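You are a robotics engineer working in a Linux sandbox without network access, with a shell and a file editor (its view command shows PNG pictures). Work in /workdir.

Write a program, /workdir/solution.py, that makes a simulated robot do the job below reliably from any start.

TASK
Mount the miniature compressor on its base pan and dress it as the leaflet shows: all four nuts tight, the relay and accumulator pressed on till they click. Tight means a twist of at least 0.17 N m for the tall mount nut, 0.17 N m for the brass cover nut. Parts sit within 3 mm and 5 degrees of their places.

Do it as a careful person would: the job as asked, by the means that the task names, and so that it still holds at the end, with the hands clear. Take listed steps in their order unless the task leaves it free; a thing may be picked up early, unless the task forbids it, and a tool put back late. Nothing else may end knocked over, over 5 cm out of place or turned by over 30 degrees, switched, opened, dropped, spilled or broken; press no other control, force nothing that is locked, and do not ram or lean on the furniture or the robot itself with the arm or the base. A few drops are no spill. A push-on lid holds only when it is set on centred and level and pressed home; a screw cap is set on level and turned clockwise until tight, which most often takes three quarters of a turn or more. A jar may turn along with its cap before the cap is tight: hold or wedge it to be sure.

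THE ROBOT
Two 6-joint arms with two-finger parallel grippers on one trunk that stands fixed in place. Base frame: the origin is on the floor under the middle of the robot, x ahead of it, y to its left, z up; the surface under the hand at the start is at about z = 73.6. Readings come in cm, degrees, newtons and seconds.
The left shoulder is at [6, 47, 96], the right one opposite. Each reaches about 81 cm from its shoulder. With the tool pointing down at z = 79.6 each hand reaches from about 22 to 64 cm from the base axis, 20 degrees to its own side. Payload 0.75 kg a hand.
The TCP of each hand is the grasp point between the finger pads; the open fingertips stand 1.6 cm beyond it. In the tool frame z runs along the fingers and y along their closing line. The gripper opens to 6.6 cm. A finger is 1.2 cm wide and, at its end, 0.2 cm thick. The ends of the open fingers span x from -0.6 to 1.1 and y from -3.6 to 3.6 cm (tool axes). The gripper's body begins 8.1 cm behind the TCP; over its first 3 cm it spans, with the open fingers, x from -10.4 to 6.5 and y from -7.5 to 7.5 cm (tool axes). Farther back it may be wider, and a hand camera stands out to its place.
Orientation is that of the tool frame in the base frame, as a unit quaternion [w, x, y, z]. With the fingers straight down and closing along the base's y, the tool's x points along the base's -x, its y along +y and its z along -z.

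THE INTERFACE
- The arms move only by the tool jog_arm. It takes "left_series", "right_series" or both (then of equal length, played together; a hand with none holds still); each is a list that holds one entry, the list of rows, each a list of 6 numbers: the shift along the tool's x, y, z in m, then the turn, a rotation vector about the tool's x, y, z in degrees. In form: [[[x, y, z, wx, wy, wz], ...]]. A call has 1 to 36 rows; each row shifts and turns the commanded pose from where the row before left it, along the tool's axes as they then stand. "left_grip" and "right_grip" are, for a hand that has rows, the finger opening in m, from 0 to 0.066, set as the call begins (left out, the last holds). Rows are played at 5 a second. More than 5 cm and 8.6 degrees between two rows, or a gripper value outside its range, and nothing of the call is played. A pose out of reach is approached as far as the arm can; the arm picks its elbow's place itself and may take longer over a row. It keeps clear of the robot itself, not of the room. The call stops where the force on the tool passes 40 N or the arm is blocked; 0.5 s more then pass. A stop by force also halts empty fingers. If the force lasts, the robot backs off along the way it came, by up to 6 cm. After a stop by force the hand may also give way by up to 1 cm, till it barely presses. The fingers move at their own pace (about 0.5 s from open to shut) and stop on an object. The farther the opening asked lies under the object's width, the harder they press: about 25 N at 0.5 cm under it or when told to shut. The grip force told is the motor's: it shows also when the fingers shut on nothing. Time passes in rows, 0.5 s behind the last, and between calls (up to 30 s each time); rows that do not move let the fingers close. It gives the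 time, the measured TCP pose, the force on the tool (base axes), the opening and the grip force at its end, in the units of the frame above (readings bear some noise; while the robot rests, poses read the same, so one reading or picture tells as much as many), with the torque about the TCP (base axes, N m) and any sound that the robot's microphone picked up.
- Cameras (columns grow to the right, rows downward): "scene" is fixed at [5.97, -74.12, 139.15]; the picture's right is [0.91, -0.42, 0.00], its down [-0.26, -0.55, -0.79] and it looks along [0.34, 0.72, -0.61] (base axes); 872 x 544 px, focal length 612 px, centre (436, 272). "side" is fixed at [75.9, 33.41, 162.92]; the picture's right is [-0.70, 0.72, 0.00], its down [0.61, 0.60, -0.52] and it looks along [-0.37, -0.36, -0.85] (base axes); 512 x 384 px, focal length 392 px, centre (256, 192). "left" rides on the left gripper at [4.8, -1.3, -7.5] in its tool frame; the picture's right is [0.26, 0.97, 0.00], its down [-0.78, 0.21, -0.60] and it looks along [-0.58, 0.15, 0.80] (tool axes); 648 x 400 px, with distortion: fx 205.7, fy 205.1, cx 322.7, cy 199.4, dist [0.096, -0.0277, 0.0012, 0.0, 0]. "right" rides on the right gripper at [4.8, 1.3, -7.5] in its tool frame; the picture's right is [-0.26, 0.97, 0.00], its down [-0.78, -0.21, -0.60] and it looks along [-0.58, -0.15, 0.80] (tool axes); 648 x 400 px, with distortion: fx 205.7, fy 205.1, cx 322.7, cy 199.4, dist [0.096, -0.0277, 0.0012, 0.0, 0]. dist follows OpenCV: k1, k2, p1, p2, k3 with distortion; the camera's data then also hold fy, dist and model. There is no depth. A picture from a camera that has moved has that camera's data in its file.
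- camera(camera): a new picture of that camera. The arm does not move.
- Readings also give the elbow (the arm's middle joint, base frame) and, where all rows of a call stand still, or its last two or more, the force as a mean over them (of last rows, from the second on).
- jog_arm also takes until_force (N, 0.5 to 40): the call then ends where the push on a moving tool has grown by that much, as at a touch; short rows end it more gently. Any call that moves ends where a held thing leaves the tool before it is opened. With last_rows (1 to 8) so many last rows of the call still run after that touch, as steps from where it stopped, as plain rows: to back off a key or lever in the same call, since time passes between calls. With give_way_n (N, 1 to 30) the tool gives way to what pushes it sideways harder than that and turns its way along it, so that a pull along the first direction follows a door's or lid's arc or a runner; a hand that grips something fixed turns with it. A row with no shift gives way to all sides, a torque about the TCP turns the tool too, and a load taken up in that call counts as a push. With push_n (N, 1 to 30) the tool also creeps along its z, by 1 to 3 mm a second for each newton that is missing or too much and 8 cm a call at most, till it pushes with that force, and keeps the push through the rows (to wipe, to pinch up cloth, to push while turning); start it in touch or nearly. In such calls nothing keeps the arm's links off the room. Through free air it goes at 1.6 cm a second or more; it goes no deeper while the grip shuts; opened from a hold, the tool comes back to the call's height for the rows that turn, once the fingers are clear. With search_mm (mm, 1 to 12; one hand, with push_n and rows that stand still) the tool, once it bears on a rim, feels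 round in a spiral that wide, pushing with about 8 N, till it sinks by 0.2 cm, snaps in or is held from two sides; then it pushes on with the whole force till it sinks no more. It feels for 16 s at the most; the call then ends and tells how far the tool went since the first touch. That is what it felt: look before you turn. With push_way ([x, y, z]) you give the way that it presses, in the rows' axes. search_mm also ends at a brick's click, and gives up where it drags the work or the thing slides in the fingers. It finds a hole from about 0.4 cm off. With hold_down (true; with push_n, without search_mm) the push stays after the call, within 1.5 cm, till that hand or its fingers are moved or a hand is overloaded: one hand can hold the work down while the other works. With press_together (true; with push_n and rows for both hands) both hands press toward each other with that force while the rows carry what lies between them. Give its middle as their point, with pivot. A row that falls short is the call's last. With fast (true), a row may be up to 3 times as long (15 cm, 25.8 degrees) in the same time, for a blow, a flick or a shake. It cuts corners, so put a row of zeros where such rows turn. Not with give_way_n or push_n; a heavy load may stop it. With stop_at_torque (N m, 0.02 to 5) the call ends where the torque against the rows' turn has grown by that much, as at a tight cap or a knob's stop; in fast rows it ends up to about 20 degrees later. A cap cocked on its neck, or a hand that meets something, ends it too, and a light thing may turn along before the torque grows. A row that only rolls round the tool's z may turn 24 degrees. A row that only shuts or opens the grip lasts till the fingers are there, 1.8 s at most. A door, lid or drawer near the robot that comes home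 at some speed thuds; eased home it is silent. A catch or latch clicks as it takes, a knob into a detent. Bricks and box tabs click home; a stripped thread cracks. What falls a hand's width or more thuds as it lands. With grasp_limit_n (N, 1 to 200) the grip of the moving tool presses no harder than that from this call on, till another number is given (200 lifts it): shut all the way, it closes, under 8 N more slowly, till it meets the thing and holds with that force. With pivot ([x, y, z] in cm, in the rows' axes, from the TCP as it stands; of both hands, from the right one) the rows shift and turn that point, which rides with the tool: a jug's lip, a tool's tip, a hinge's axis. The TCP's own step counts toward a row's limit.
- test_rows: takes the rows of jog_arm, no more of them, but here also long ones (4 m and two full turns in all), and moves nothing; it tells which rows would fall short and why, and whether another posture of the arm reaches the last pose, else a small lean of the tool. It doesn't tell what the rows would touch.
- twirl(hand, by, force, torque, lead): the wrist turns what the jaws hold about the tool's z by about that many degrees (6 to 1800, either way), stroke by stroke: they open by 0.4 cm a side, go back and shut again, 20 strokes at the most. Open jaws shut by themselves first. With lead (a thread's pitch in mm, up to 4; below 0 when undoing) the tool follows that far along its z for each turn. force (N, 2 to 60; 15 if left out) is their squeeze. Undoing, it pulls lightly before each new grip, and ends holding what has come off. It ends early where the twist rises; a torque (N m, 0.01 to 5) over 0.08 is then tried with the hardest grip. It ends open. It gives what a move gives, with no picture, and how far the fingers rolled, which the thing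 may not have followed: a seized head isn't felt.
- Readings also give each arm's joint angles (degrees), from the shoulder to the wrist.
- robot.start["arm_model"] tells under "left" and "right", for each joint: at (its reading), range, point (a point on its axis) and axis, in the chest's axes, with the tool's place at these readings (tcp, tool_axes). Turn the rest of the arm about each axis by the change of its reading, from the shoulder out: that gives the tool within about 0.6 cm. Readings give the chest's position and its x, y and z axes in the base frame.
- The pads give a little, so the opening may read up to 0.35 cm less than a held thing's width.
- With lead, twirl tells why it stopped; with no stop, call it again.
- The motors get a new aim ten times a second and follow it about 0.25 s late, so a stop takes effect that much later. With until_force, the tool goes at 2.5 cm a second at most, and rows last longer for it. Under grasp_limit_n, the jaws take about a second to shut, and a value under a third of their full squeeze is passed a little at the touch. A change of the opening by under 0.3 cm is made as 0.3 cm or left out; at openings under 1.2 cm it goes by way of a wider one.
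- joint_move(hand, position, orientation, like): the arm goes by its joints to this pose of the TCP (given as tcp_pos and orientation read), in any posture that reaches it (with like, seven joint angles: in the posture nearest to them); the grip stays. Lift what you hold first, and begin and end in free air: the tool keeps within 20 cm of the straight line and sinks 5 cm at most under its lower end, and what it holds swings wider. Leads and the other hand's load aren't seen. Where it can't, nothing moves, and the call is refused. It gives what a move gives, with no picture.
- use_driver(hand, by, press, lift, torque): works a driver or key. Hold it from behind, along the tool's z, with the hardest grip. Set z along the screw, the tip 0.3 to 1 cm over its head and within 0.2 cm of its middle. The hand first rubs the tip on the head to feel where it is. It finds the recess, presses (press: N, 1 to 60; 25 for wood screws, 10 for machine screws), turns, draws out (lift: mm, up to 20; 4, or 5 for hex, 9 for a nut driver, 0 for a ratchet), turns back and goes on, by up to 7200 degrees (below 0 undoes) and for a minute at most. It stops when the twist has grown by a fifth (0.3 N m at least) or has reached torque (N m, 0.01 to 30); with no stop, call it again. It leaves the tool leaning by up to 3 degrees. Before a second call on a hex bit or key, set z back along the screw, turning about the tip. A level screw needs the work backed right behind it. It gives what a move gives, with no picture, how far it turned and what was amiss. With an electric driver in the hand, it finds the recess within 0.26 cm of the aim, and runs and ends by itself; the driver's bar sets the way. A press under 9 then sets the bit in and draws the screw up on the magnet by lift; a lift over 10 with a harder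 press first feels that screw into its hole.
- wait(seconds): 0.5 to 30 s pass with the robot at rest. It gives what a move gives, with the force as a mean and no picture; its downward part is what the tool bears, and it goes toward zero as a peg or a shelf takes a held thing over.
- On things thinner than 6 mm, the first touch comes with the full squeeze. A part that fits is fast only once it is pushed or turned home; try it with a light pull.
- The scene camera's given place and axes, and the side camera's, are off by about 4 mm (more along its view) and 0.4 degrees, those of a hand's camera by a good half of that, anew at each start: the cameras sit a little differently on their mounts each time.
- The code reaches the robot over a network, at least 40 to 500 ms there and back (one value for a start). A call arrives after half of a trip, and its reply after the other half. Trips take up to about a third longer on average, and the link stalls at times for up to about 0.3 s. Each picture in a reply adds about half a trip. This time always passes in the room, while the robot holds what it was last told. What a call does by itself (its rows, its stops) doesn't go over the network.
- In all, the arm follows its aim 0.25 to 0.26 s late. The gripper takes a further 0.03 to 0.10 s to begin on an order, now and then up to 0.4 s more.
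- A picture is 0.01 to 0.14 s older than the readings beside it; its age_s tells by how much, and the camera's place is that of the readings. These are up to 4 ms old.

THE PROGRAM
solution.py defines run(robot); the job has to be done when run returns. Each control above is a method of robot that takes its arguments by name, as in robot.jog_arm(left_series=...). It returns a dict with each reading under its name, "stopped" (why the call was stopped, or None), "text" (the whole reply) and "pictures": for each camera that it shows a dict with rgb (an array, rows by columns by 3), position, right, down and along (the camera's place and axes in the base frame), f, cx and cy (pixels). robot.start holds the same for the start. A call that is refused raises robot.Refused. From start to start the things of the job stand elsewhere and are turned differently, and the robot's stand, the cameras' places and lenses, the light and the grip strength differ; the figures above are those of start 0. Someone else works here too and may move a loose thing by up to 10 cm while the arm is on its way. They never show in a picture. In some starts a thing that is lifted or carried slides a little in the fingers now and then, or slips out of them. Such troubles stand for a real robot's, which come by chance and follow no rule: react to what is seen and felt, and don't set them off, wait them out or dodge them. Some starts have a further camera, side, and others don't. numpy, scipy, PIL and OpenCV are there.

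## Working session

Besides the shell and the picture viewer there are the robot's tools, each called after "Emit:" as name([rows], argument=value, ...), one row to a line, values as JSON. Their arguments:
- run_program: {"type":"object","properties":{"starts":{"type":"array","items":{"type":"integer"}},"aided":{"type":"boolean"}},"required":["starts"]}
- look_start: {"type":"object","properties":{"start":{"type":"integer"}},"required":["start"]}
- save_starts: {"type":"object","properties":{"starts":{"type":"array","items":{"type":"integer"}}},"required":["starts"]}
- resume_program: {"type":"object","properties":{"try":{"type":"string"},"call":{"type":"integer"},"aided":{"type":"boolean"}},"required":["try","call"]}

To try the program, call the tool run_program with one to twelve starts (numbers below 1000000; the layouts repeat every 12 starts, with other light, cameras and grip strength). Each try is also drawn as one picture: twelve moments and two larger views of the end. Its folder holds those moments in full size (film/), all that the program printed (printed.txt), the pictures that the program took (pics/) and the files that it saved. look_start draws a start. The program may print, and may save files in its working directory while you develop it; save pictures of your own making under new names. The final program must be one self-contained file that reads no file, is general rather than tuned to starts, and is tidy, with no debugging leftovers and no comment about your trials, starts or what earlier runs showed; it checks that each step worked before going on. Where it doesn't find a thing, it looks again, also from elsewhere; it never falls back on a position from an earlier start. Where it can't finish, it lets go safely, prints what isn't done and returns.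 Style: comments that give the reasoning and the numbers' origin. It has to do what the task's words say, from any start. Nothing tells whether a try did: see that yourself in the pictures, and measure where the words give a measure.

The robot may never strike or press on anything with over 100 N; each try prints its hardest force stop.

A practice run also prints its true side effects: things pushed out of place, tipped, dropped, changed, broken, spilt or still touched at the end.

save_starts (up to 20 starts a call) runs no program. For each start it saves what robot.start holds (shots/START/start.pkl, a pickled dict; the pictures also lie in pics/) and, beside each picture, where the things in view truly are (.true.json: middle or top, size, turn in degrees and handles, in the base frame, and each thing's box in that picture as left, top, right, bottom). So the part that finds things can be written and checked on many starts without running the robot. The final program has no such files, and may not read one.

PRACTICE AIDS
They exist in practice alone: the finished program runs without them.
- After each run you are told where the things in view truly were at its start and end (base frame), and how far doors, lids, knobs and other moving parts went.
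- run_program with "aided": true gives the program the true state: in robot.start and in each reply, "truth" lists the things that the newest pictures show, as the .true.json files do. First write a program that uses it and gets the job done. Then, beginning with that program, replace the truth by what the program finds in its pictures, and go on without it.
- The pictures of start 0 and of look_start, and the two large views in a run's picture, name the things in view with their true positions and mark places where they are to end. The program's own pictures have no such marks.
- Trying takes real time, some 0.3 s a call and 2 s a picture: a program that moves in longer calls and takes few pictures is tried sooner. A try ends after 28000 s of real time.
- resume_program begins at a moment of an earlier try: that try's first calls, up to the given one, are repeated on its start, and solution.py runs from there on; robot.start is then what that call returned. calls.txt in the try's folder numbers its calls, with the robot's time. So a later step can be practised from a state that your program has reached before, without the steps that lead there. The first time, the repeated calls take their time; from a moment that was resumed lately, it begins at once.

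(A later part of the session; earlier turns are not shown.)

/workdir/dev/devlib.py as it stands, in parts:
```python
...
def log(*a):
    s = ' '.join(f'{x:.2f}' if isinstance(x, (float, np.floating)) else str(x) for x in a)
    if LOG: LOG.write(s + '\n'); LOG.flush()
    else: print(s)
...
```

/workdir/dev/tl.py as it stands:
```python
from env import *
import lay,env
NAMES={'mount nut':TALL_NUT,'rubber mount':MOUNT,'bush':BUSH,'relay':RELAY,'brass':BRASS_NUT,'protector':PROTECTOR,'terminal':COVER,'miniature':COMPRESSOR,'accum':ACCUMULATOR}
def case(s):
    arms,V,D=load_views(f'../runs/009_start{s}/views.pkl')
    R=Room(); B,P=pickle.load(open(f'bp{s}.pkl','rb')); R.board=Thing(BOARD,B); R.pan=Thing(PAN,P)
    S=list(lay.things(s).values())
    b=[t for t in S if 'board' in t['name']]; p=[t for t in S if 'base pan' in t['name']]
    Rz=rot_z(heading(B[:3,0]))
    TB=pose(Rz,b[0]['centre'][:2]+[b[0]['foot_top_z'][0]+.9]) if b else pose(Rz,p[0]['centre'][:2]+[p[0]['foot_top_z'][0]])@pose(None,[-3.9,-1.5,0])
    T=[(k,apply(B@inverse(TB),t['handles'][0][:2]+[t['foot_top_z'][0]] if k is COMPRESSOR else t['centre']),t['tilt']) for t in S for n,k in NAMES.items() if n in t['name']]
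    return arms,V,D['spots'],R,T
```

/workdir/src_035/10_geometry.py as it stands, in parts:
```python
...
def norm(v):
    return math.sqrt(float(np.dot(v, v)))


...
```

```bash
cd /workdir && sed -n 331,600p src/80*; cat mk; cat dev/main.py; cat dev/devlib.py
```

```text
            return fit.support > BELIEVED and norm(miss) < within and angle(fit.T[:3, 2], part.axis) < 25 * within

        if not sits(self.refit(part, [arm.look()], [0.2, 0.2, 0.1, 4, 4, 1]), 0.22):
            views = self.look_round(apply(part.T, part.kind.middle), part, 4, 14, arm)
            self.relocate(parent, views)
            sights = self.room.sights(views, part, radius=part.kind.height + step.entry)
            fit = max((Fit(part.shape, shifted(part.T, rise * UP), sights).refine(LOOSE)
                       for rise in np.arange(0, step.entry + 0.4, 0.4)), key=lambda fit: fit.gain)
            log("  confirm", fit.T[:3, 3] - part.at, angle(fit.T[:3, 2], part.axis), fit.support, fit.gain, snap(fit))
            if not sits(fit, 0.32):
                part.T, part.parent = fit.T, None
                del self.placed[step]
                raise Trouble("the %s does not sit in its place" % part.kind.name)

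    # Pressing home

    @property
    def clicked(self):
        return any(arm.clicked for arm in self.arms)

    def press_till_click(self, arm, tool, point, pushes):
        for push in pushes:
            arm.press(tool, point, push)
            log("   press", push, arm.miss(tool, point), arm.force, arm.clicked)
            if arm.stopped or self.clicked:
                break
        arm.rest()
        arm.regain_command()

    def press_from_above(self, arm, part):
        """Press on the part's top with the fingertips. They can push harder than a grip, which
        slips at 25 N, and leave the part free to stand straight. Returns the arm that has done it:
        the given one, if that reaches."""
        height, opening = PRESS_POINTS[part.kind]
        tip = np.array([PAD[0], 0, FINGERTIP])

        def best_tool():
            stance = Stance(part.kind, part.T, Space(self.room, [part]), [arm], slack=opening - 2 * part.kind.radius)
            return stance.best_tool(arm, pose(rot_y(180), tip) @ pose(None, -height * UP))[1]

        if best_tool() is None:
            arm = self.other(arm)
            self.sight(arm, part.parent)
        tool = best_tool()
        if tool is None:
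            raise Trouble("the %s cannot be pressed from above" % part.kind.name)
        self.travel(arm, shifted(tool, 3 * UP))
        arm.set_opening(opening)
        arm.glide(shifted(tool, (part.kind.height / 2 - height + 0.5) * UP), 0.5)
        arm.settle(shifted(tool, (part.kind.height / 2 - height + 0.4) * UP), tip)
        arm.lower(tool, tip, -0.5)
        self.press_till_click(arm, tool, tip, (15, 20, 24, 28, 31, 34))
        arm.glide(shifted(tool, 3.5 * UP), 0.5)
        arm.set_opening(3.5)
        return arm

    # Screwing on

    def roll_to(self, arm, roll, **options):
        arm.roll(roll - MIRROR[arm.hand] * arm.command[5], **options)

    def start_thread(self, arm, step, parent):
        """Turn the nut under a light push, then draw the barely closed fingers off it. A nut that
        has taken the thread stays behind; a firm pull would shift the pan."""
        nut = arm.held
        tool, foot = self.insert(arm, step, parent)
        arm.press(tool, foot, 4)
        self.roll_to(arm, ROLL_END, pace=12, grasp_limit_n=15)
        arm.rest()
        log("  turned", arm.miss(tool, foot), arm.force, arm.moment, truth(self, nut.kind, nut.at))
        arm.pause(grasp_limit_n=3)
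        arm.lift(2.0)
        arm.pause(2)
        log("  pulled", arm.miss(tool), arm.force, arm.opening, truth(self, nut.kind, nut.at))
        if arm.opening > 2 * nut.kind.radius - 0.4:
            arm.pause(grasp_limit_n=7)
            raise Trouble("the %s does not take the thread" % nut.kind.name)
        arm.held = None

    def centre_on(self, arm, nut, step):
        """Find the nut between the open fingers, and the pan by it. The two pictures are half a turn of
        the wrist apart, which cancels the errors in the camera's place. Returns whether it is there."""
        arm.rest()
        views = []
        for roll in (90, -90):
            self.roll_to(arm, roll)
            views.append(arm.look())
        seat = nut.parent.T @ step.seat
        nut.T = shifted(seat, step.catch / 2 * UP)
        fit = self.refit(nut, views, [0.3, 0.3, 0.45, 0.5, 0.5, 1], 0.9)
        nut.T, shift = seat, fit.T[:3, 3] - seat[:3, 3]
        log("  centre", shift, truth(self, nut.kind, nut.at))
        # Of its height, up to the whole thread is the nut's own; the rest is the arm's error.
        shift[2] -= np.clip(shift[2], 0, step.catch)
        if fit.support > BELIEVED:
            self.room.move(self.room.pan, shifted(self.room.pan.T, shift))
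        return fit.support > BELIEVED

    def pull_tight(self, arm, grips):
        """Turn in small steps with the full grip, as long as that holds. Once the nut bears, the twist
        grows by about 0.01 N m a degree. Returns whether the nut is tight."""
        twists, best = [0.0, 0.0], 0.0
        while grips() and len(twists) < (37 if max(twists) > 0.1 else 10):
            arm.roll(2.0, still=3)
            twists.append(-arm.moment @ arm.chain.forward(arm.q)[:3, 2])
            best = max(best, np.mean(twists[-3:]))
            log("   twist", truth(self, TALL_NUT if arm.tool[2, 3] < self.room.board.at[2] + 11 else BRASS_NUT, arm.tool[:3, 3]), arm.q[5], arm.opening, arm.moment, twists[-1])
            # A strong grip is used for some more margin; a weak one slips before that.
            if best > TIGHT + 0.04 or (best > TIGHT and twists[-1] < 0.7 * best):
                break
        return best > TIGHT

    def tighten(self, arm, nut, step):
        """Run the nut down with a light grip, which slips at about 0.1 N m, and pull it tight. That
        takes six turns of 1 mm. Returns whether it is tight."""
        wide, origin = 2 * nut.kind.radius + 0.8, np.zeros(3)

        def aim(rise=0.0):
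            R = arm.tool[:3, :3]
            return pose(swing(R[:, 2], -nut.axis) @ R, nut.at + (nut.kind.height / 2 + 0.6 + rise) * UP)

        def grips():
            return abs(arm.opening + 0.1 - 2 * nut.kind.radius) < 0.3 and norm(arm.miss(aim(), origin)[:2]) < 0.4

        if norm(arm.miss(aim(), origin)) > 3:
            self.travel(arm, pose(rot_z(heading(nut.at - arm.chain.shoulder)) @ rot_y(180), aim(2.5)[:3, 3]))
        snug = False
        for stroke in range(14):
            arm.set_opening(wide)
            if (stroke == 0 or snug) and not (arm.settle(aim(0.9), origin, 0.2, 0.4) and self.centre_on(arm, nut, step)):
                return False
            self.roll_to(arm, -ROLL_END)
            if not arm.settle(aim(), origin, 0.12, 0.25):
                return False
            arm.rest(aim())
            log("  stroke", stroke, arm.miss(aim(), origin), arm.force, truth(self, nut.kind, nut.at))
            arm.squeeze(FULL_GRIP if snug else 11)
            if snug and self.pull_tight(arm, grips):
                return True
            if grips():
                self.roll_to(arm, ROLL_END, pace=ROW_ROLL if stroke < 4 else 12, grasp_limit_n=11, stop_at_torque=0.07)
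            snug = arm.stopped or stroke > 5 or not grips()
            log("   ran", arm.q[5], arm.moment, arm.opening, arm.stopped, arm.miss(aim(), origin))
        return False

    # The steps

    def place(self, step, parent):
        """Bring the step's part into its seat and leave it there."""
        self.bring_pan_near()
        for part in self.room.loose():
            if step.kind in (MOUNT, COMPRESSOR) and part.kind is not step.kind and self.room.over_pan(part.at) and self.next_leg(part):
                self.put_aside(self.locate(part.kind, part))
        arm = self.fetch(step, parent)
        part = arm.held
        arm.clicked = self.other(arm).clicked = False
        try:
            if part.kind in NUTS:
                self.start_thread(arm, step, parent)
            else:
                tool, foot = self.insert(arm, step, parent)
                if step.catch:
                    self.press_till_click(arm, tool, foot, (10, 14, 18))
                self.let_go(arm, 0.9)
        except Trouble as trouble:
            log("  trouble over the seat", trouble)
            # What leaves the fingers over its seat may have stayed there, which is looked at next.
            if norm(((arm.tool @ arm.hold) - parent.T @ step.seat)[:2, 3]) > 1 or not self.has_lost(arm):
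                raise
            self.let_go(arm, 2 * part.kind.radius)
        part.T, part.parent = parent.T @ step.seat, parent
        self.placed[step] = arm, part

    def open_steps(self):
        return [step for step in STEPS if step not in self.done]

    def mount_next(self):
        step = self.open_steps()[0]
        parent = self.room.pan if step.on_pan else next(part for part in self.room.parts if part.kind is COMPRESSOR)
        if step in self.placed:
            self.sight(self.placed[step][0], parent)
        else:
            self.place(step, parent)
        (arm, part), fast = self.placed[step], True
        if part.kind in NUTS:
            fast = self.tighten(arm, part, step)
            arm.rest()
            arm.set_opening(2 * part.kind.radius + 0.8)
            arm.glide(backed_off(arm.tool, 3.5), 0.6)
        elif part.kind in PRESS_POINTS:
            if not self.clicked:
                self.confirm(arm, part, step, parent, step.catch)
                arm = self.press_from_above(arm, part)
            fast = self.clicked
        self.confirm(arm, part, step, parent, 0.0 if fast else step.catch)
        if not fast:
            raise Trouble("the %s does not get %s" % (part.kind.name, "tight" if part.kind in NUTS else "to click"))
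        self.done.add(step)
        log("MOUNTED", part.kind.name, part.at, truth(self, part.kind, part.at))

    def attempt(self, action, *arguments):
        """Do something; after trouble, empty the hands and begin it again from a fresh look. Pictures
        that show too little to compute with (ValueError) count as trouble too."""
        for tries_left in range(TRIES - 1, -1, -1):
            try:
                for arm in self.arms:
                    self.empty_hand(arm)
                if self.room.pan and not self.stock_taken:
                    self.take_stock()
                return action(*arguments)
            except (Trouble, self.robot.Refused, ValueError) as trouble:
                log("TROUBLE", trouble, "" if isinstance(trouble, Trouble) else traceback.format_exc())
                if not tries_left:
                    raise Trouble(trouble) from trouble

    def withdraw(self):
        """Take the hands clear. What cannot be carried to a free spot is lowered where it is."""
        try:
            for arm in self.arms:
                if self.room.pan:
                    self.attempt(self.park, arm)
        except Trouble:
            for arm in self.arms:
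                if arm.held:
                    arm.lower(arm.tool, PAD, -30)
                    self.let_go(arm)


def run(robot):
    job = Job(robot)
    try:
        job.attempt(job.explore)
        job.attempt(job.bring_pan_near)
        # A step comes up again if its part leaves the seat, so there is room for some more.
        for _ in range(len(STEPS) + 6):
            if job.open_steps():
                job.attempt(job.mount_next)
    except Trouble as trouble:
        print("Stopped, as %s." % trouble)
    job.withdraw()
    lacking = ", ".join(step.kind.name for step in job.open_steps())
    print("Not mounted: %s." % lacking if lacking else "The compressor is mounted and dressed.")
#!/bin/bash
# mk [UPTO] [RESUME] [SKIP]
cd /workdir; cat src/*.py dev/devlib.py > solution.py; echo "UPTO=${1:-99}; RESUME='${2:-}'; SKIP=[${3:-}]" >> solution.py; cat dev/main.py >> solution.py; python3 -c "import solution"
def run(robot):
    global LOG; LOG=open('log.txt','w')
    import traceback
    if RESUME: job=restore('/workdir/runs/'+RESUME,robot)
    else: job=Job(Logged(robot)); job.next=0
    if not hasattr(job,'done'): job.done=set(job.placed)
    try:
        for _ in range(23):
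            if job.next>=UPTO or not job.open_steps(): break
            job.attempt([job.explore,job.bring_pan_near,job.mount_next][min(2,job.next)])
            job.next=job.next+1 if job.next<2 else 2+len(job.done)
            checkpoint(job,str(job.next))
        print('DONE' if not job.open_steps() else 'UPTO',job.robot.n,job.robot.last['clock'],time.process_time())
    except Trouble as t: print('GAVE UP',job.next,t); log('GAVE UP',t)
    except Exception: print(traceback.format_exc()[-600:]); log(traceback.format_exc()); return
    job.withdraw()
import pickle, time, os, sys, traceback
np.set_printoptions(suppress=True, precision=2, linewidth=200)
def dump_views(views, name='views.pkl', **extra):
    out = []
    for v in views:
        out.append(dict(hand=v.arm.hand, told=v.told, opening=v.opening, png=cv2.imencode('.png', v.rgb)[1], focal=v.focal, centre=v.centre, dist=v.dist, mount=v.arm.mount, errors=v.arm.errors))
    pickle.dump(dict(views=out, **extra), open(name, 'wb'))
def load_views(name):
    D = pickle.load(open(name, 'rb')); arms = {}; views = []
    for d in D['views']:
        h = d['hand']
        if h not in arms:
            a = arms[h] = Arm.__new__(Arm); a.hand = h; a.chain = Chain(h, [6, -47 * MIRROR[h], 96]); a.mount = d['mount']; a.set_errors(d['errors'])
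        arms[h].opening = d['opening']
        views.append(View(arms[h], dict(rgb=cv2.imdecode(d['png'], 1), f=d['focal'][0], fy=d['focal'][1], cx=d['centre'][0] + .5, cy=d['centre'][1] + .5, dist=d['dist']), d['told']))
    return [arms[h] for h in HANDS if h in arms], views, D
LOG = None
def log(*a):
    s = ' '.join(f'{x:.2f}' if isinstance(x, (float, np.floating)) else str(x) for x in a)
    if LOG: LOG.write(s + '\n'); LOG.flush()
    else: print(s)
def overlay(fit, size=240, radius=None, centre=None, raw=False):
    ims=[]
    c = fit.T[:3,3] if centre is None else apply(fit.T, centre)
    radius = radius or 1.3*np.linalg.norm(np.vstack([s.corners for s in fit.shape.solids]), axis=1).max()
    for s in fit.sights:
        v=s.view; d=c-v.eye; z=unit(d); x=unit(np.cross(z,UP+[1e-3,0,0])); y=np.cross(z,x)
        a=np.linspace(-radius,radius,size); X,Y=np.meshgrid(a,a)
        im=cv2.remap(v.rgb,v.project(c+X[...,None]*x+Y[...,None]*y).astype(np.float32),None,cv2.INTER_CUBIC)[...,::-1]
        im=(255*(im/255.)**0.75).astype(np.uint8).copy()
        o=Outline(s,fit.shape,fit.T)
        if o.count and not raw:
            g,cl=o.nearest_edges(0.02); r=o.points-v.eye; r=r/(r@z)[:,None]*norm(d)
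            for p,ok in zip(r,(cl>0.3)&(abs(g)<0.02+0.7*o.pixel)):
                cv2.circle(im,(int((p@x/radius+1)/2*(size-1)*16),int((p@y/radius+1)/2*(size-1)*16)),14,(0,255,0) if ok else (255,0,255),-1,cv2.LINE_AA,4)
        ims.append(im)
    return ims
class Logged:
    """Wraps the robot: counts and logs calls."""
    def __init__(self, robot, n=0): self._r=robot; self.start=robot.start; self.Refused=robot.Refused; self.n=n; self.last=robot.start
    def __getstate__(self): return dict(n=self.n)
    def __setstate__(self, s): self.n=s['n']
    def __getattr__(self, name):
        if name.startswith('_'): raise AttributeError(name)
        def call(**kw):
            try: r=getattr(self._r,name)(**kw)
            except self._r.Refused as e: log('   REFUSED',name,str(e)[:300]); raise
            self.n+=1
            if name!='camera':
                self.last=r
                hs=[kw['hand']] if 'hand' in kw else [h for h in HANDS if h+'_series' in kw]
                extra=[l for l in r['text'].split('\n') if l and not l.startswith(('left_','right_','clock','chest','stops so far'))]
                for h in hs: log('     #',self.n,name,h[0],len(kw.get(h+'_series',[[]])[0]),{k:v for k,v in kw.items() if k not in(h+'_series','hand','position','orientation','like')} or '',r['clock'],r[h+'_tcp_pos'],'F',r[h+'_force'],'w',r[h+'_gripper_width'],r[h+'_grip_force'],r['stopped'] or '',' | '.join(extra)[:400])
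            return r
        return call
SNAPS=[0]
def snap(fit):
    SNAPS[0]+=1; os.makedirs('snap',exist_ok=True)
    big=fit.shape is COMPRESSOR.shape
    ims=overlay(fit,360 if big or fit.shape is PAN else 200,10 if big else None,[0,0,4] if big else None)
    if ims: cv2.imwrite(f'snap/{SNAPS[0]:03d}.jpg',np.hstack(ims[:4]))
    return f'snap{SNAPS[0]}'
class _P(pickle.Pickler):
    def persistent_id(self,o):
        if isinstance(o,type) and globals().get(o.__name__) is o: return o.__name__
        if type(o) is Kind: return next(k for k,v in globals().items() if v is o)
        if type(o) is Shape: return next((k if v is o else k+'.shape' for k,v in globals().items() if v is o or (type(v) is Kind and v.shape is o)),None)
class _U(pickle.Unpickler):
    def persistent_load(self,k): return eval(k)
def checkpoint(job,name):
    _P(open(f'ck_{job.robot.n}.pkl','wb')).dump(job); log('CHECKPOINT',name,job.robot.n,'cpu',time.process_time())
def restore(path,robot=None):
    job=_U(open(path,'rb')).load()
    if robot: job.robot.__init__(robot,job.robot.n)
    same=lambda s:next(t for t in STEPS if t.kind is s.kind and norm(t.seat[:3,3]-s.seat[:3,3])<0.3)
    if hasattr(job,'done'): job.done={same(s) for s in job.done}; job.placed={same(s):v for s,v in job.placed.items()}
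    return job
TNAMES={'tall nut':'mount nut','rubber mount':'rubber mount','red bush':'bush','relay':'relay','brass nut':'brass','protector':'protector','cover':'terminal','compressor':'miniature','accumulator':'accum','base pan':'base pan'}
def truth(J,kind,p):
    t=[t for t in getattr(J.robot,'last',{}).get('truth',[]) if TNAMES[kind.name] in t['name']]
    if not t: return ''
    t=min(t,key=lambda t:norm(np.array(t['centre'])-p)); return f"TRUE {t['handles'][0] if 'handles' in t else t['centre']} y{t['yaw']:.0f} t{t['tilt']}"
KEEP=True
def keep(J,part,views):
    if KEEP:
        import io
        b=io.BytesIO(); _P(b).dump((J.room,part)); os.makedirs('close',exist_ok=True); dump_views(views,f'close/{SNAPS[0]:03d}.pkl',room=b.getvalue(),truth=J.robot.last.get('truth'))
    return ''
```

```bash
cd /workdir && cat rep.py; cat dev/tf.py; grep -h "^found" runs/035_start*/log.txt | awk '{print}' | grep -v doubted | sed 's/.*found \([a-z ]*\) \[.*(\(.*\))/\1 \2/' | awk -F'[ ,]+' '{g=$(NF-3); s=$(NF-2); n=$(NF-1); if (g<=20 || s<=0.5 || n<4) print}' | sort | head -100
```

```text
def rep(f,a,b,n=1):
    import glob
    f=glob.glob(f'/workdir/src/{f}*')[0] if '/' not in f else '/workdir/'+f
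    s=open(f).read()
    assert s.count(a)==n or (n==0 and a in s),(f,s.count(a),a)
    open(f,'w').write(s.replace(a,b))
def cut(f,a,z,b):
    import glob
    f=glob.glob(f'/workdir/src/{f}*')[0] if '/' not in f else '/workdir/'+f
    s=open(f).read(); assert s.count(a)==1,(f,s.count(a),a)
    i=s.index(a); j=s.index(z,i+1) if z else len(s)
    open(f,'w').write(s[:i]+b+s[j:])
import sys; sys.path.insert(0,'/workdir/dev')
from q import *
import pickle,time
S.LOG=open('/tmp/tf%s.txt'%sys.argv[1][:3],'w')
for d in sorted(glob.glob(f'/workdir/runs/{sys.argv[1]}*')):
    run=d.split('/')[-1]; k=min(int(f.split('_')[-1][:-4]) for f in glob.glob(d+'/ck_*')); J=job_at(run,k); R=J.room; old=R.parts; R.parts=[]
    V=[cview(J,run,n,6.6) for n in picmap(run) if n<=k][-24:]
    tr=pickle.load(open(sorted(glob.glob(d+'/close/*.pkl'))[0],'rb'))['truth']
    t=time.process_time(); find_parts(R,V)
    def wrong(parts):
        out=[]
        for p in parts:
            ts=[t for t in tr if TNAMES[p.kind.name] in t['name']]
            dd=[norm((np.array(t['handles'][0] if p.kind is COMPRESSOR else t['centre'])-p.at)[:2]) for t in ts]
            if min(dd,default=9)>2.2 and len(ts)==KIT[p.kind][0]: out.append(p.kind.name)
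        return out+['-']*(15-len(parts))
    print(run,'old',wrong(old),'new',wrong(R.parts),round(time.process_time()-t),flush=True)
accumulator 18, 0.44, 3, 9
accumulator 2, 0.35, 2, 7
accumulator 24, 0.46, 3, 8
accumulator 3, 0.29, 3, 7
accumulator 3, 0.34, 2, 6
accumulator 4, 0.35, 2, 6
accumulator 41, 0.5, 6, 0
accumulator 46, 0.42, 6, 3
accumulator 46, 0.46, 5, 7
accumulator 55, 0.46, 6, 6
accumulator 62, 0.48, 6, 9
accumulator 64, 0.48, 6, 10
accumulator 67, 0.48, 6, 7
accumulator 67, 0.5, 6, 9
brass nut 11, 0.33, 5, 33
brass nut 13, 0.38, 4, 21
brass nut 18, 0.43, 3, 22
brass nut 20, 0.59, 3, 27
brass nut 23, 0.46, 5, 17
brass nut 8, 0.33, 5, 15
compressor 93, 0.48, 6, 6
cover -7, 0.18, 2, 13
cover 32, 0.48, 3, 4
cover 34, 0.47, 4, 4
cover 57, 0.47, 5, 6
cover 64, 0.48, 6, 3
cover 65, 0.47, 6, 5
cover 69, 0.48, 6, 6
cover 69, 0.48, 6, 8
protector -1, 0.21, 2, 31
protector -1, 0.21, 4, 33
protector -1, 0.23, 4, 27
protector -1, 0.23, 4, 33
protector -1, 0.24, 3, 37
protector -1, 0.24, 3, 37
protector -1, 0.24, 4, 27
protector -1, 0.24, 4, 29
protector -2, 0.18, 4, 27
protector -2, 0.18, 4, 37
protector -2, 0.19, 4, 33
protector -2, 0.19, 4, 38
protector -2, 0.2, 3, 29
protector -2, 0.2, 4, 38
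protector -2, 0.22, 4, 37
protector -2, 0.23, 6, 38
protector -3, 0.16, 4, 29
protector -3, 0.17, 5, 38
protector -3, 0.18, 4, 29
protector -3, 0.18, 4, 37
protector -3, 0.18, 4, 37
protector -3, 0.18, 4, 38
protector -3, 0.2, 3, 27
protector -3, 0.21, 5, 27
protector -4, 0.17, 4, 27
protector -4, 0.2, 4, 33
protector -4, 0.22, 6, 33
protector -5, 0.15, 5, 33
protector -5, 0.16, 5, 38
protector -5, 0.21, 6, 27
protector -6, 0.15, 5, 29
protector -9, 0.18, 6, 29
protector -9, 0.18, 6, 29
protector 1, 0.26, 6, 37
protector 1, 0.27, 5, 33
protector 2, 0.27, 6, 17
protector 2, 0.27, 6, 38
protector 3, 0.28, 6, 13
protector 3, 0.28, 6, 16
protector 3, 0.28, 6, 18
protector 5, 0.3, 6, 17
protector 5, 0.3, 6, 19
protector 6, 0.31, 6, 21
protector 7, 0.39, 2, 21
protector 8, 0.42, 4, 33
red bush 23, 0.43, 6, 2
red bush 25, 0.45, 6, 2
relay 27, 0.47, 6, 1
relay 28, 0.46, 6, 1
relay 35, 0.48, 6, 1
rubber mount 19, 0.42, 4, 10
tall nut 13, 0.34, 6, 11
tall nut 2, 0.38, 2, 22
tall nut 24, 0.39, 6, 27
tall nut 24, 0.43, 6, 21
tall nut 25, 0.44, 6, 5
tall nut 26, 0.42, 6, 15
tall nut 27, 0.43, 6, 17
tall nut 31, 0.42, 6, 17
tall nut 31, 0.49, 6, 33
tall nut 33, 0.42, 6, 9
tall nut 33, 0.44, 6, 33
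tall nut 34, 0.46, 6, 21
tall nut 36, 0.46, 6, 22
tall nut 36, 0.49, 6, 5
tall nut 36, 0.49, 6, 9
tall nut 37, 0.47, 6, 15
tall nut 37, 0.48, 6, 21
tall nut 38, 0.46, 6, 22
tall nut 39, 0.49, 6, 11
tall nut 39, 0.5, 6, 11
```

```bash
cd /workdir && grep -h "^INSPECT" runs/03[345]_start*/log.txt | sed 's/INSPECT \([a-z ]*\) \[.*\] \[.*\] \([0-9.]*\) \([0-9.]*\) \([-0-9.inf]*\) snap.*/\4 \3 \1/' | sort -n | head -60 | column -c 200; grep -h "^INSPECT" runs/03[345]_start*/log.txt | wc -l; cat dev/dry.py
```

```text
1102
from tl import *
import sys,traceback
class Dry(Job):
    def __init__(self,arms,R):
        self.arms,self.room,self.sighted=arms,R,None; self.legs=[]; self.looks=0; self.placed={}; self.done=set(); self.unmoved=[]
        for a in arms: a.q=PARK.copy(); a.held=None; a.opening=6.6
    def go(self,arm,way,**o): arm.q=way[-1]
    def look_round(self,centre,subject=None,count=3,distance=15.,arm=None):
        for a in self.arms: a.look=lambda:None; a.set_opening=lambda o,a=a:setattr(a,'opening',o)
        v=super().look_round(centre,subject,count,distance,arm); self.looks+=len(v)
        if len(v)<count: self.legs.append(f'FEW{len(v)}')
    def inspect(self,p): self.look_round(apply(p.T,p.kind.middle),p,4,11.5+1.5*p.kind.span); return True
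    def sight(self,arm,parent):
        if self.sighted!=(arm,parent): self.look_round(apply(parent.T, STUD_CIRCLE + 5 * UP if parent is self.room.pan else 7 * UP), None, 4, 18, arm); self.sighted=arm,parent
    def check_beneath(self,*a): pass
    def take_stock(self,r=()): pass
    def take(self,arm,part,st,hold):
        c,tool=st.best_tool(arm,hold); arm.opening=opening_for(part.kind,hold); self.travel(arm,backed_off(tool,part.kind.standoff))
        arm.held,arm.hold=part,inverse(tool)@part.T
        if part.kind is COMPRESSOR and arm.overreach(tool): w=self.plan_slide(arm,part,arm.overreach(tool))[0]; tool=shifted(tool,w); self.legs.append(f'SLIDE{w[:2].round()}{arm.overreach(tool):.1f}')
        arm.q=arm.joints_for(shifted(tool,2*UP)); arm.opening=part.kind.width(hold)
        self.legs.append(f'{part.kind.name.split()[-1][:3] if part.kind is not BRASS_NUT else "bra"}:{arm.hand[0]}{angle(tool[:3,2],-UP):.0f}'+(f'({c:.0f})' if c>2.5 else ''))
    def set_down(self,arm,st):
        arm.held.stopovers.append(st.T); c,tool=st.best_tool(arm,arm.hold,10); self.travel(arm,shifted(tool,st.rise*UP)); p=arm.held; p.T=tool@arm.hold; arm.held=None
        arm.q=arm.joints_for(backed_off(tool,p.kind.standoff)); self.legs[-1]+=f'>{angle(tool[:3,2],-UP):.0f}'+('L' if abs(p.T[2,2])<.5 else '')+(f'({c:.0f})' if c>2.5 else '')
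        if p.kind is COMPRESSOR: self.legs[-1]+=f'OVER{arm.overreach(tool):.1f}'
    def draw_pan(self,arm,handle,way):
        c,tool=self.pan_grip(arm,handle,way); B=inverse(self.room.board.T)@self.drawn(handle,way)
        self.legs.append(f'[DRAW {c:.1f} {arm.hand[0]} {handle.round()} lean{angle(tool[:3,2],-UP):.0f} {abs(tool[:3,1]@unit(way)):.1f} asl{angle(way[:2],(arm.chain.shoulder-tool[:3,3])[:2]):.0f}-> {B[:2,3].round(1)} {rotvec(B)[2]:.0f}]'); T=self.drawn(handle,way); [setattr(p,'T',T@inverse(self.room.pan.T)@p.T) or self.legs.append('RIDE') for p in self.room.loose() if self.room.over_pan(p.at)]; self.room.move(self.room.pan,T)
    def mount(self,step):
        room=self.room; parent = room.pan if step.on_pan else next(part for part in room.parts if part.kind is COMPRESSOR)
        self.bring_pan_near(); [self.put_aside(p) for p in room.loose() if step.kind in (MOUNT,COMPRESSOR) and p.kind is not step.kind and room.over_pan(p.at) and self.next_leg(p)]; arm=self.fetch(step,parent); p=arm.held; self.set_down(arm,self.goal(step,p,parent)); p.parent=parent; self.placed[step]=1; self.legs[-1]+='!'
env.LOG=open('/tmp/dry.txt','w')
for arg in sys.argv[1:]:
    s=int(arg.split(':')[0])
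    arms,V,sp,R,T=case(s); R0=env._U(open(f'room{s}.pkl','rb')).load(); R.clutter=R0.clutter; t=time.process_time()
    for k,p,tilt in T:
        m=min((m for m in R0.parts if m.kind is k),key=lambda m:norm(m.at-p))
        if norm(m.at-p)>0.8 or abs(angle(m.axis,UP)-tilt)>8 or tilt==0 and k is not COMPRESSOR: m=Thing(k.shape,pose(R.board.T[:3,:3]@rot_z(77*s)@rot_y(tilt),p),k)
        m.parent=None; R.parts.append(m)
    for k,(n,*_) in KIT.items():
        for m in R0.parts:
            if m.kind is k and len(R.loose(k))<n and all(norm(m.at-o.at)>2 for o in R.parts): m.parent=None; R.parts.append(m)
    for m in R.parts: m.stopovers=[]
    if ':' in arg:
        M=pickle.load(open(f'bp{arg.split(":")[1]}.pkl','rb'))[0]@inverse(R.board.T)
        if arg.count(':')>1: M=shifted(M,np.array(eval(arg.split(':')[2])))
        R.clutter=apply(M,R.clutter)
        for th in R.things(): th.T=M@th.T
        s=arg.replace(':','_')
    if 'CK' in os.environ: K=restore(os.environ['CK']); arms,R=K.arms,K.room
    J=Dry(arms,R)
    try:
        J.bring_pan_near()
        for st in STEPS: J.mount(st)
    except Exception as e: J.legs.append(str([(p.kind.name,round(norm((p.at-J.nearer_arm(p.at).chain.shoulder)[:2]),1),round(angle(p.axis,UP))) for p in R.loose() if p.kind.name in str(e)])+'TROUBLE '+str(e)+' '+'/'.join(f.name for f in traceback.extract_tb(e.__traceback__)))
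    im=np.full((420,640,3),255,np.uint8); Bi=inverse(R.board.T); P=lambda p:(lambda p:(int(340-p[1]*6.5),int(190-p[0]*6.5)))(apply(Bi,p))
    for th in R.things():
        for p in apply(th.T,th.shape.skin): cv2.circle(im,P(p),1,(0,0,0) if not th.kind else (0,0,200),-1)
        if th.kind: cv2.putText(im,th.kind.name[:3],P(th.at),0,0.4,(200,0,0))
    for p in [*R.clutter,*R.lane]: cv2.circle(im,P(p),0,(0,160,0),-1)
    for a in arms:
        for r in (57,68): cv2.circle(im,P(a.chain.shoulder),int(r*6.5),(255,150,0))
    cv2.putText(im,str(s),(5,20),0,0.7,(0,0,0)); cv2.imwrite(f'/workdir/v/dry{s}.png',im)
    print(f'L{s} cpu {time.process_time()-t:.0f} legs {len(J.legs)} looks {J.looks}',' '.join(J.legs),flush=True)bash: column: command not found
```

```bash
cd /workdir && python3 - <<'E'
import glob,re,collections
import numpy as np
rows=[]
for f in sorted(glob.glob('runs/03[345]_start*/log.txt')):
    for l in open(f):
        m=re.match(r'INSPECT ([a-z ]*) \[(.*?)\] \[(.*?)\] (\S+) (\S+) (\S+) snap\d+ +(TRUE \[(.*?)\])?',l)
        if m:
            p=np.array(m[2].split(),float); t=np.array(m[8].split(','),float) if m[8] else None
            rows.append((m[1],float(m[5]),float(m[6]),None if t is None else round(np.linalg.norm((p-t)[:2]),1),f.split('/')[1]))
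for k in sorted({r[0] for r in rows}):
    good=sorted((r[2],r[1]) for r in rows if r[0]==k and r[3] is not None and r[3]<1.5)
    bad=sorted(((r[2],r[1],r[3]) for r in rows if r[0]==k and r[3] is not None and r[3]>=1.5),reverse=True)
    print(k,len(good),'good',good[:6],'\n    bad',len(bad),bad[:6])
E
grep -c "^found protector" runs/035_start*/log.txt
```

```text
accumulator 67 good [(9.59, 0.29), (57.82, 0.52), (67.67, 0.45), (69.17, 0.49), (71.63, 0.51), (71.92, 0.47)] 
    bad 21 [(9.3, 0.34, np.float64(23.8)), (-0.97, 0.25, np.float64(22.9)), (-2.21, 0.24, np.float64(75.6)), (-6.15, 0.18, np.float64(28.1)), (-6.78, 0.22, np.float64(46.0)), (-7.32, 0.21, np.float64(89.2))]
brass nut 70 good [(20.7, 0.39), (25.77, 0.38), (25.96, 0.41), (28.52, 0.41), (29.47, 0.42), (29.96, 0.4)] 
    bad 24 [(7.66, 0.28, np.float64(225.9)), (-7.1, 0.2, np.float64(239.2)), (-7.21, 0.21, np.float64(185.5)), (-8.05, 0.2, np.float64(153.3)), (-8.29, 0.19, np.float64(237.8)), (-10.62, 0.2, np.float64(234.4))]
compressor 40 good [(162.04, 0.53), (187.14, 0.54), (189.11, 0.55), (189.21, 0.55), (192.93, 0.57), (197.95, 0.57)] 
    bad 1 [(-91.59, 0.1, np.float64(18.6))]
cover 56 good [(-22.05, 0.15), (50.5, 0.45), (53.4, 0.55), (55.38, 0.5), (58.75, 0.49), (60.01, 0.52)] 
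    bad 1 [(-21.33, 0.14, np.float64(6.6))]
protector 59 good [(30.73, 0.46), (31.7, 0.45), (34.08, 0.57), (35.17, 0.47), (35.58, 0.51), (36.0, 0.52)] 
    bad 43 [(5.55, 0.28, np.float64(5.4)), (4.26, 0.52, np.float64(45.2)), (2.45, 0.27, np.float64(5.9)), (2.21, 0.27, np.float64(6.2)), (1.9, 0.3, np.float64(43.2)), (1.77, 0.33, np.float64(47.5))]
red bush 177 good [(48.57, 0.57), (51.25, 0.59), (54.9, 0.61), (56.02, 0.62), (58.72, 0.64), (61.78, 0.63)] 
    bad 8 [(38.07, 0.43, np.float64(8.8)), (34.82, 0.42, np.float64(7.1)), (2.39, 0.26, np.float64(2.9)), (-5.0, 0.22, np.float64(4.1)), (-24.57, 0.1, np.float64(9.6)), (-26.72, 0.1, np.float64(8.1))]
relay 65 good [(44.56, 0.53), (44.58, 0.46), (47.08, 0.5), (47.14, 0.51), (48.16, 0.51), (48.38, 0.51)] 
    bad 2 [(-17.4, 0.15, np.float64(10.0)), (-30.73, 0.09, np.float64(6.1))]
rubber mount 179 good [(48.53, 0.72), (64.02, 0.56), (72.21, 0.57), (72.58, 0.56), (73.66, 0.6), (74.28, 0.59)] 
    bad 6 [(82.9, 0.61, np.float64(9.8)), (64.52, 0.55, np.float64(6.3)), (-16.82, 0.15, np.float64(6.5)), (-23.76, 0.11, np.float64(6.2)), (-29.02, 0.1, np.float64(5.4)), (-31.88, 0.08, np.float64(8.8))]
tall nut 262 good [(8.18, 0.34), (10.25, 0.39), (12.69, 0.31), (23.1, 0.35), (23.62, 0.35), (24.8, 0.35)] 
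    bad 16 [(32.98, 0.39, np.float64(39.6)), (31.13, 0.37, np.float64(39.7)), (27.17, 0.36, np.float64(39.8)), (25.77, 0.35, np.float64(22.2)), (25.46, 0.36, np.float64(39.6)), (24.61, 0.34, np.float64(22.1))]
runs/035_start48/log.txt:1
runs/035_start49/log.txt:2
runs/035_start50/log.txt:1
runs/035_start51/log.txt:1
runs/035_start52/log.txt:1
runs/035_start53/log.txt:1
runs/035_start54/log.txt:1
runs/035_start55/log.txt:45
runs/035_start56/log.txt:1
runs/035_start57/log.txt:1
runs/035_start58/log.txt:1
runs/035_start59/log.txt:1
```

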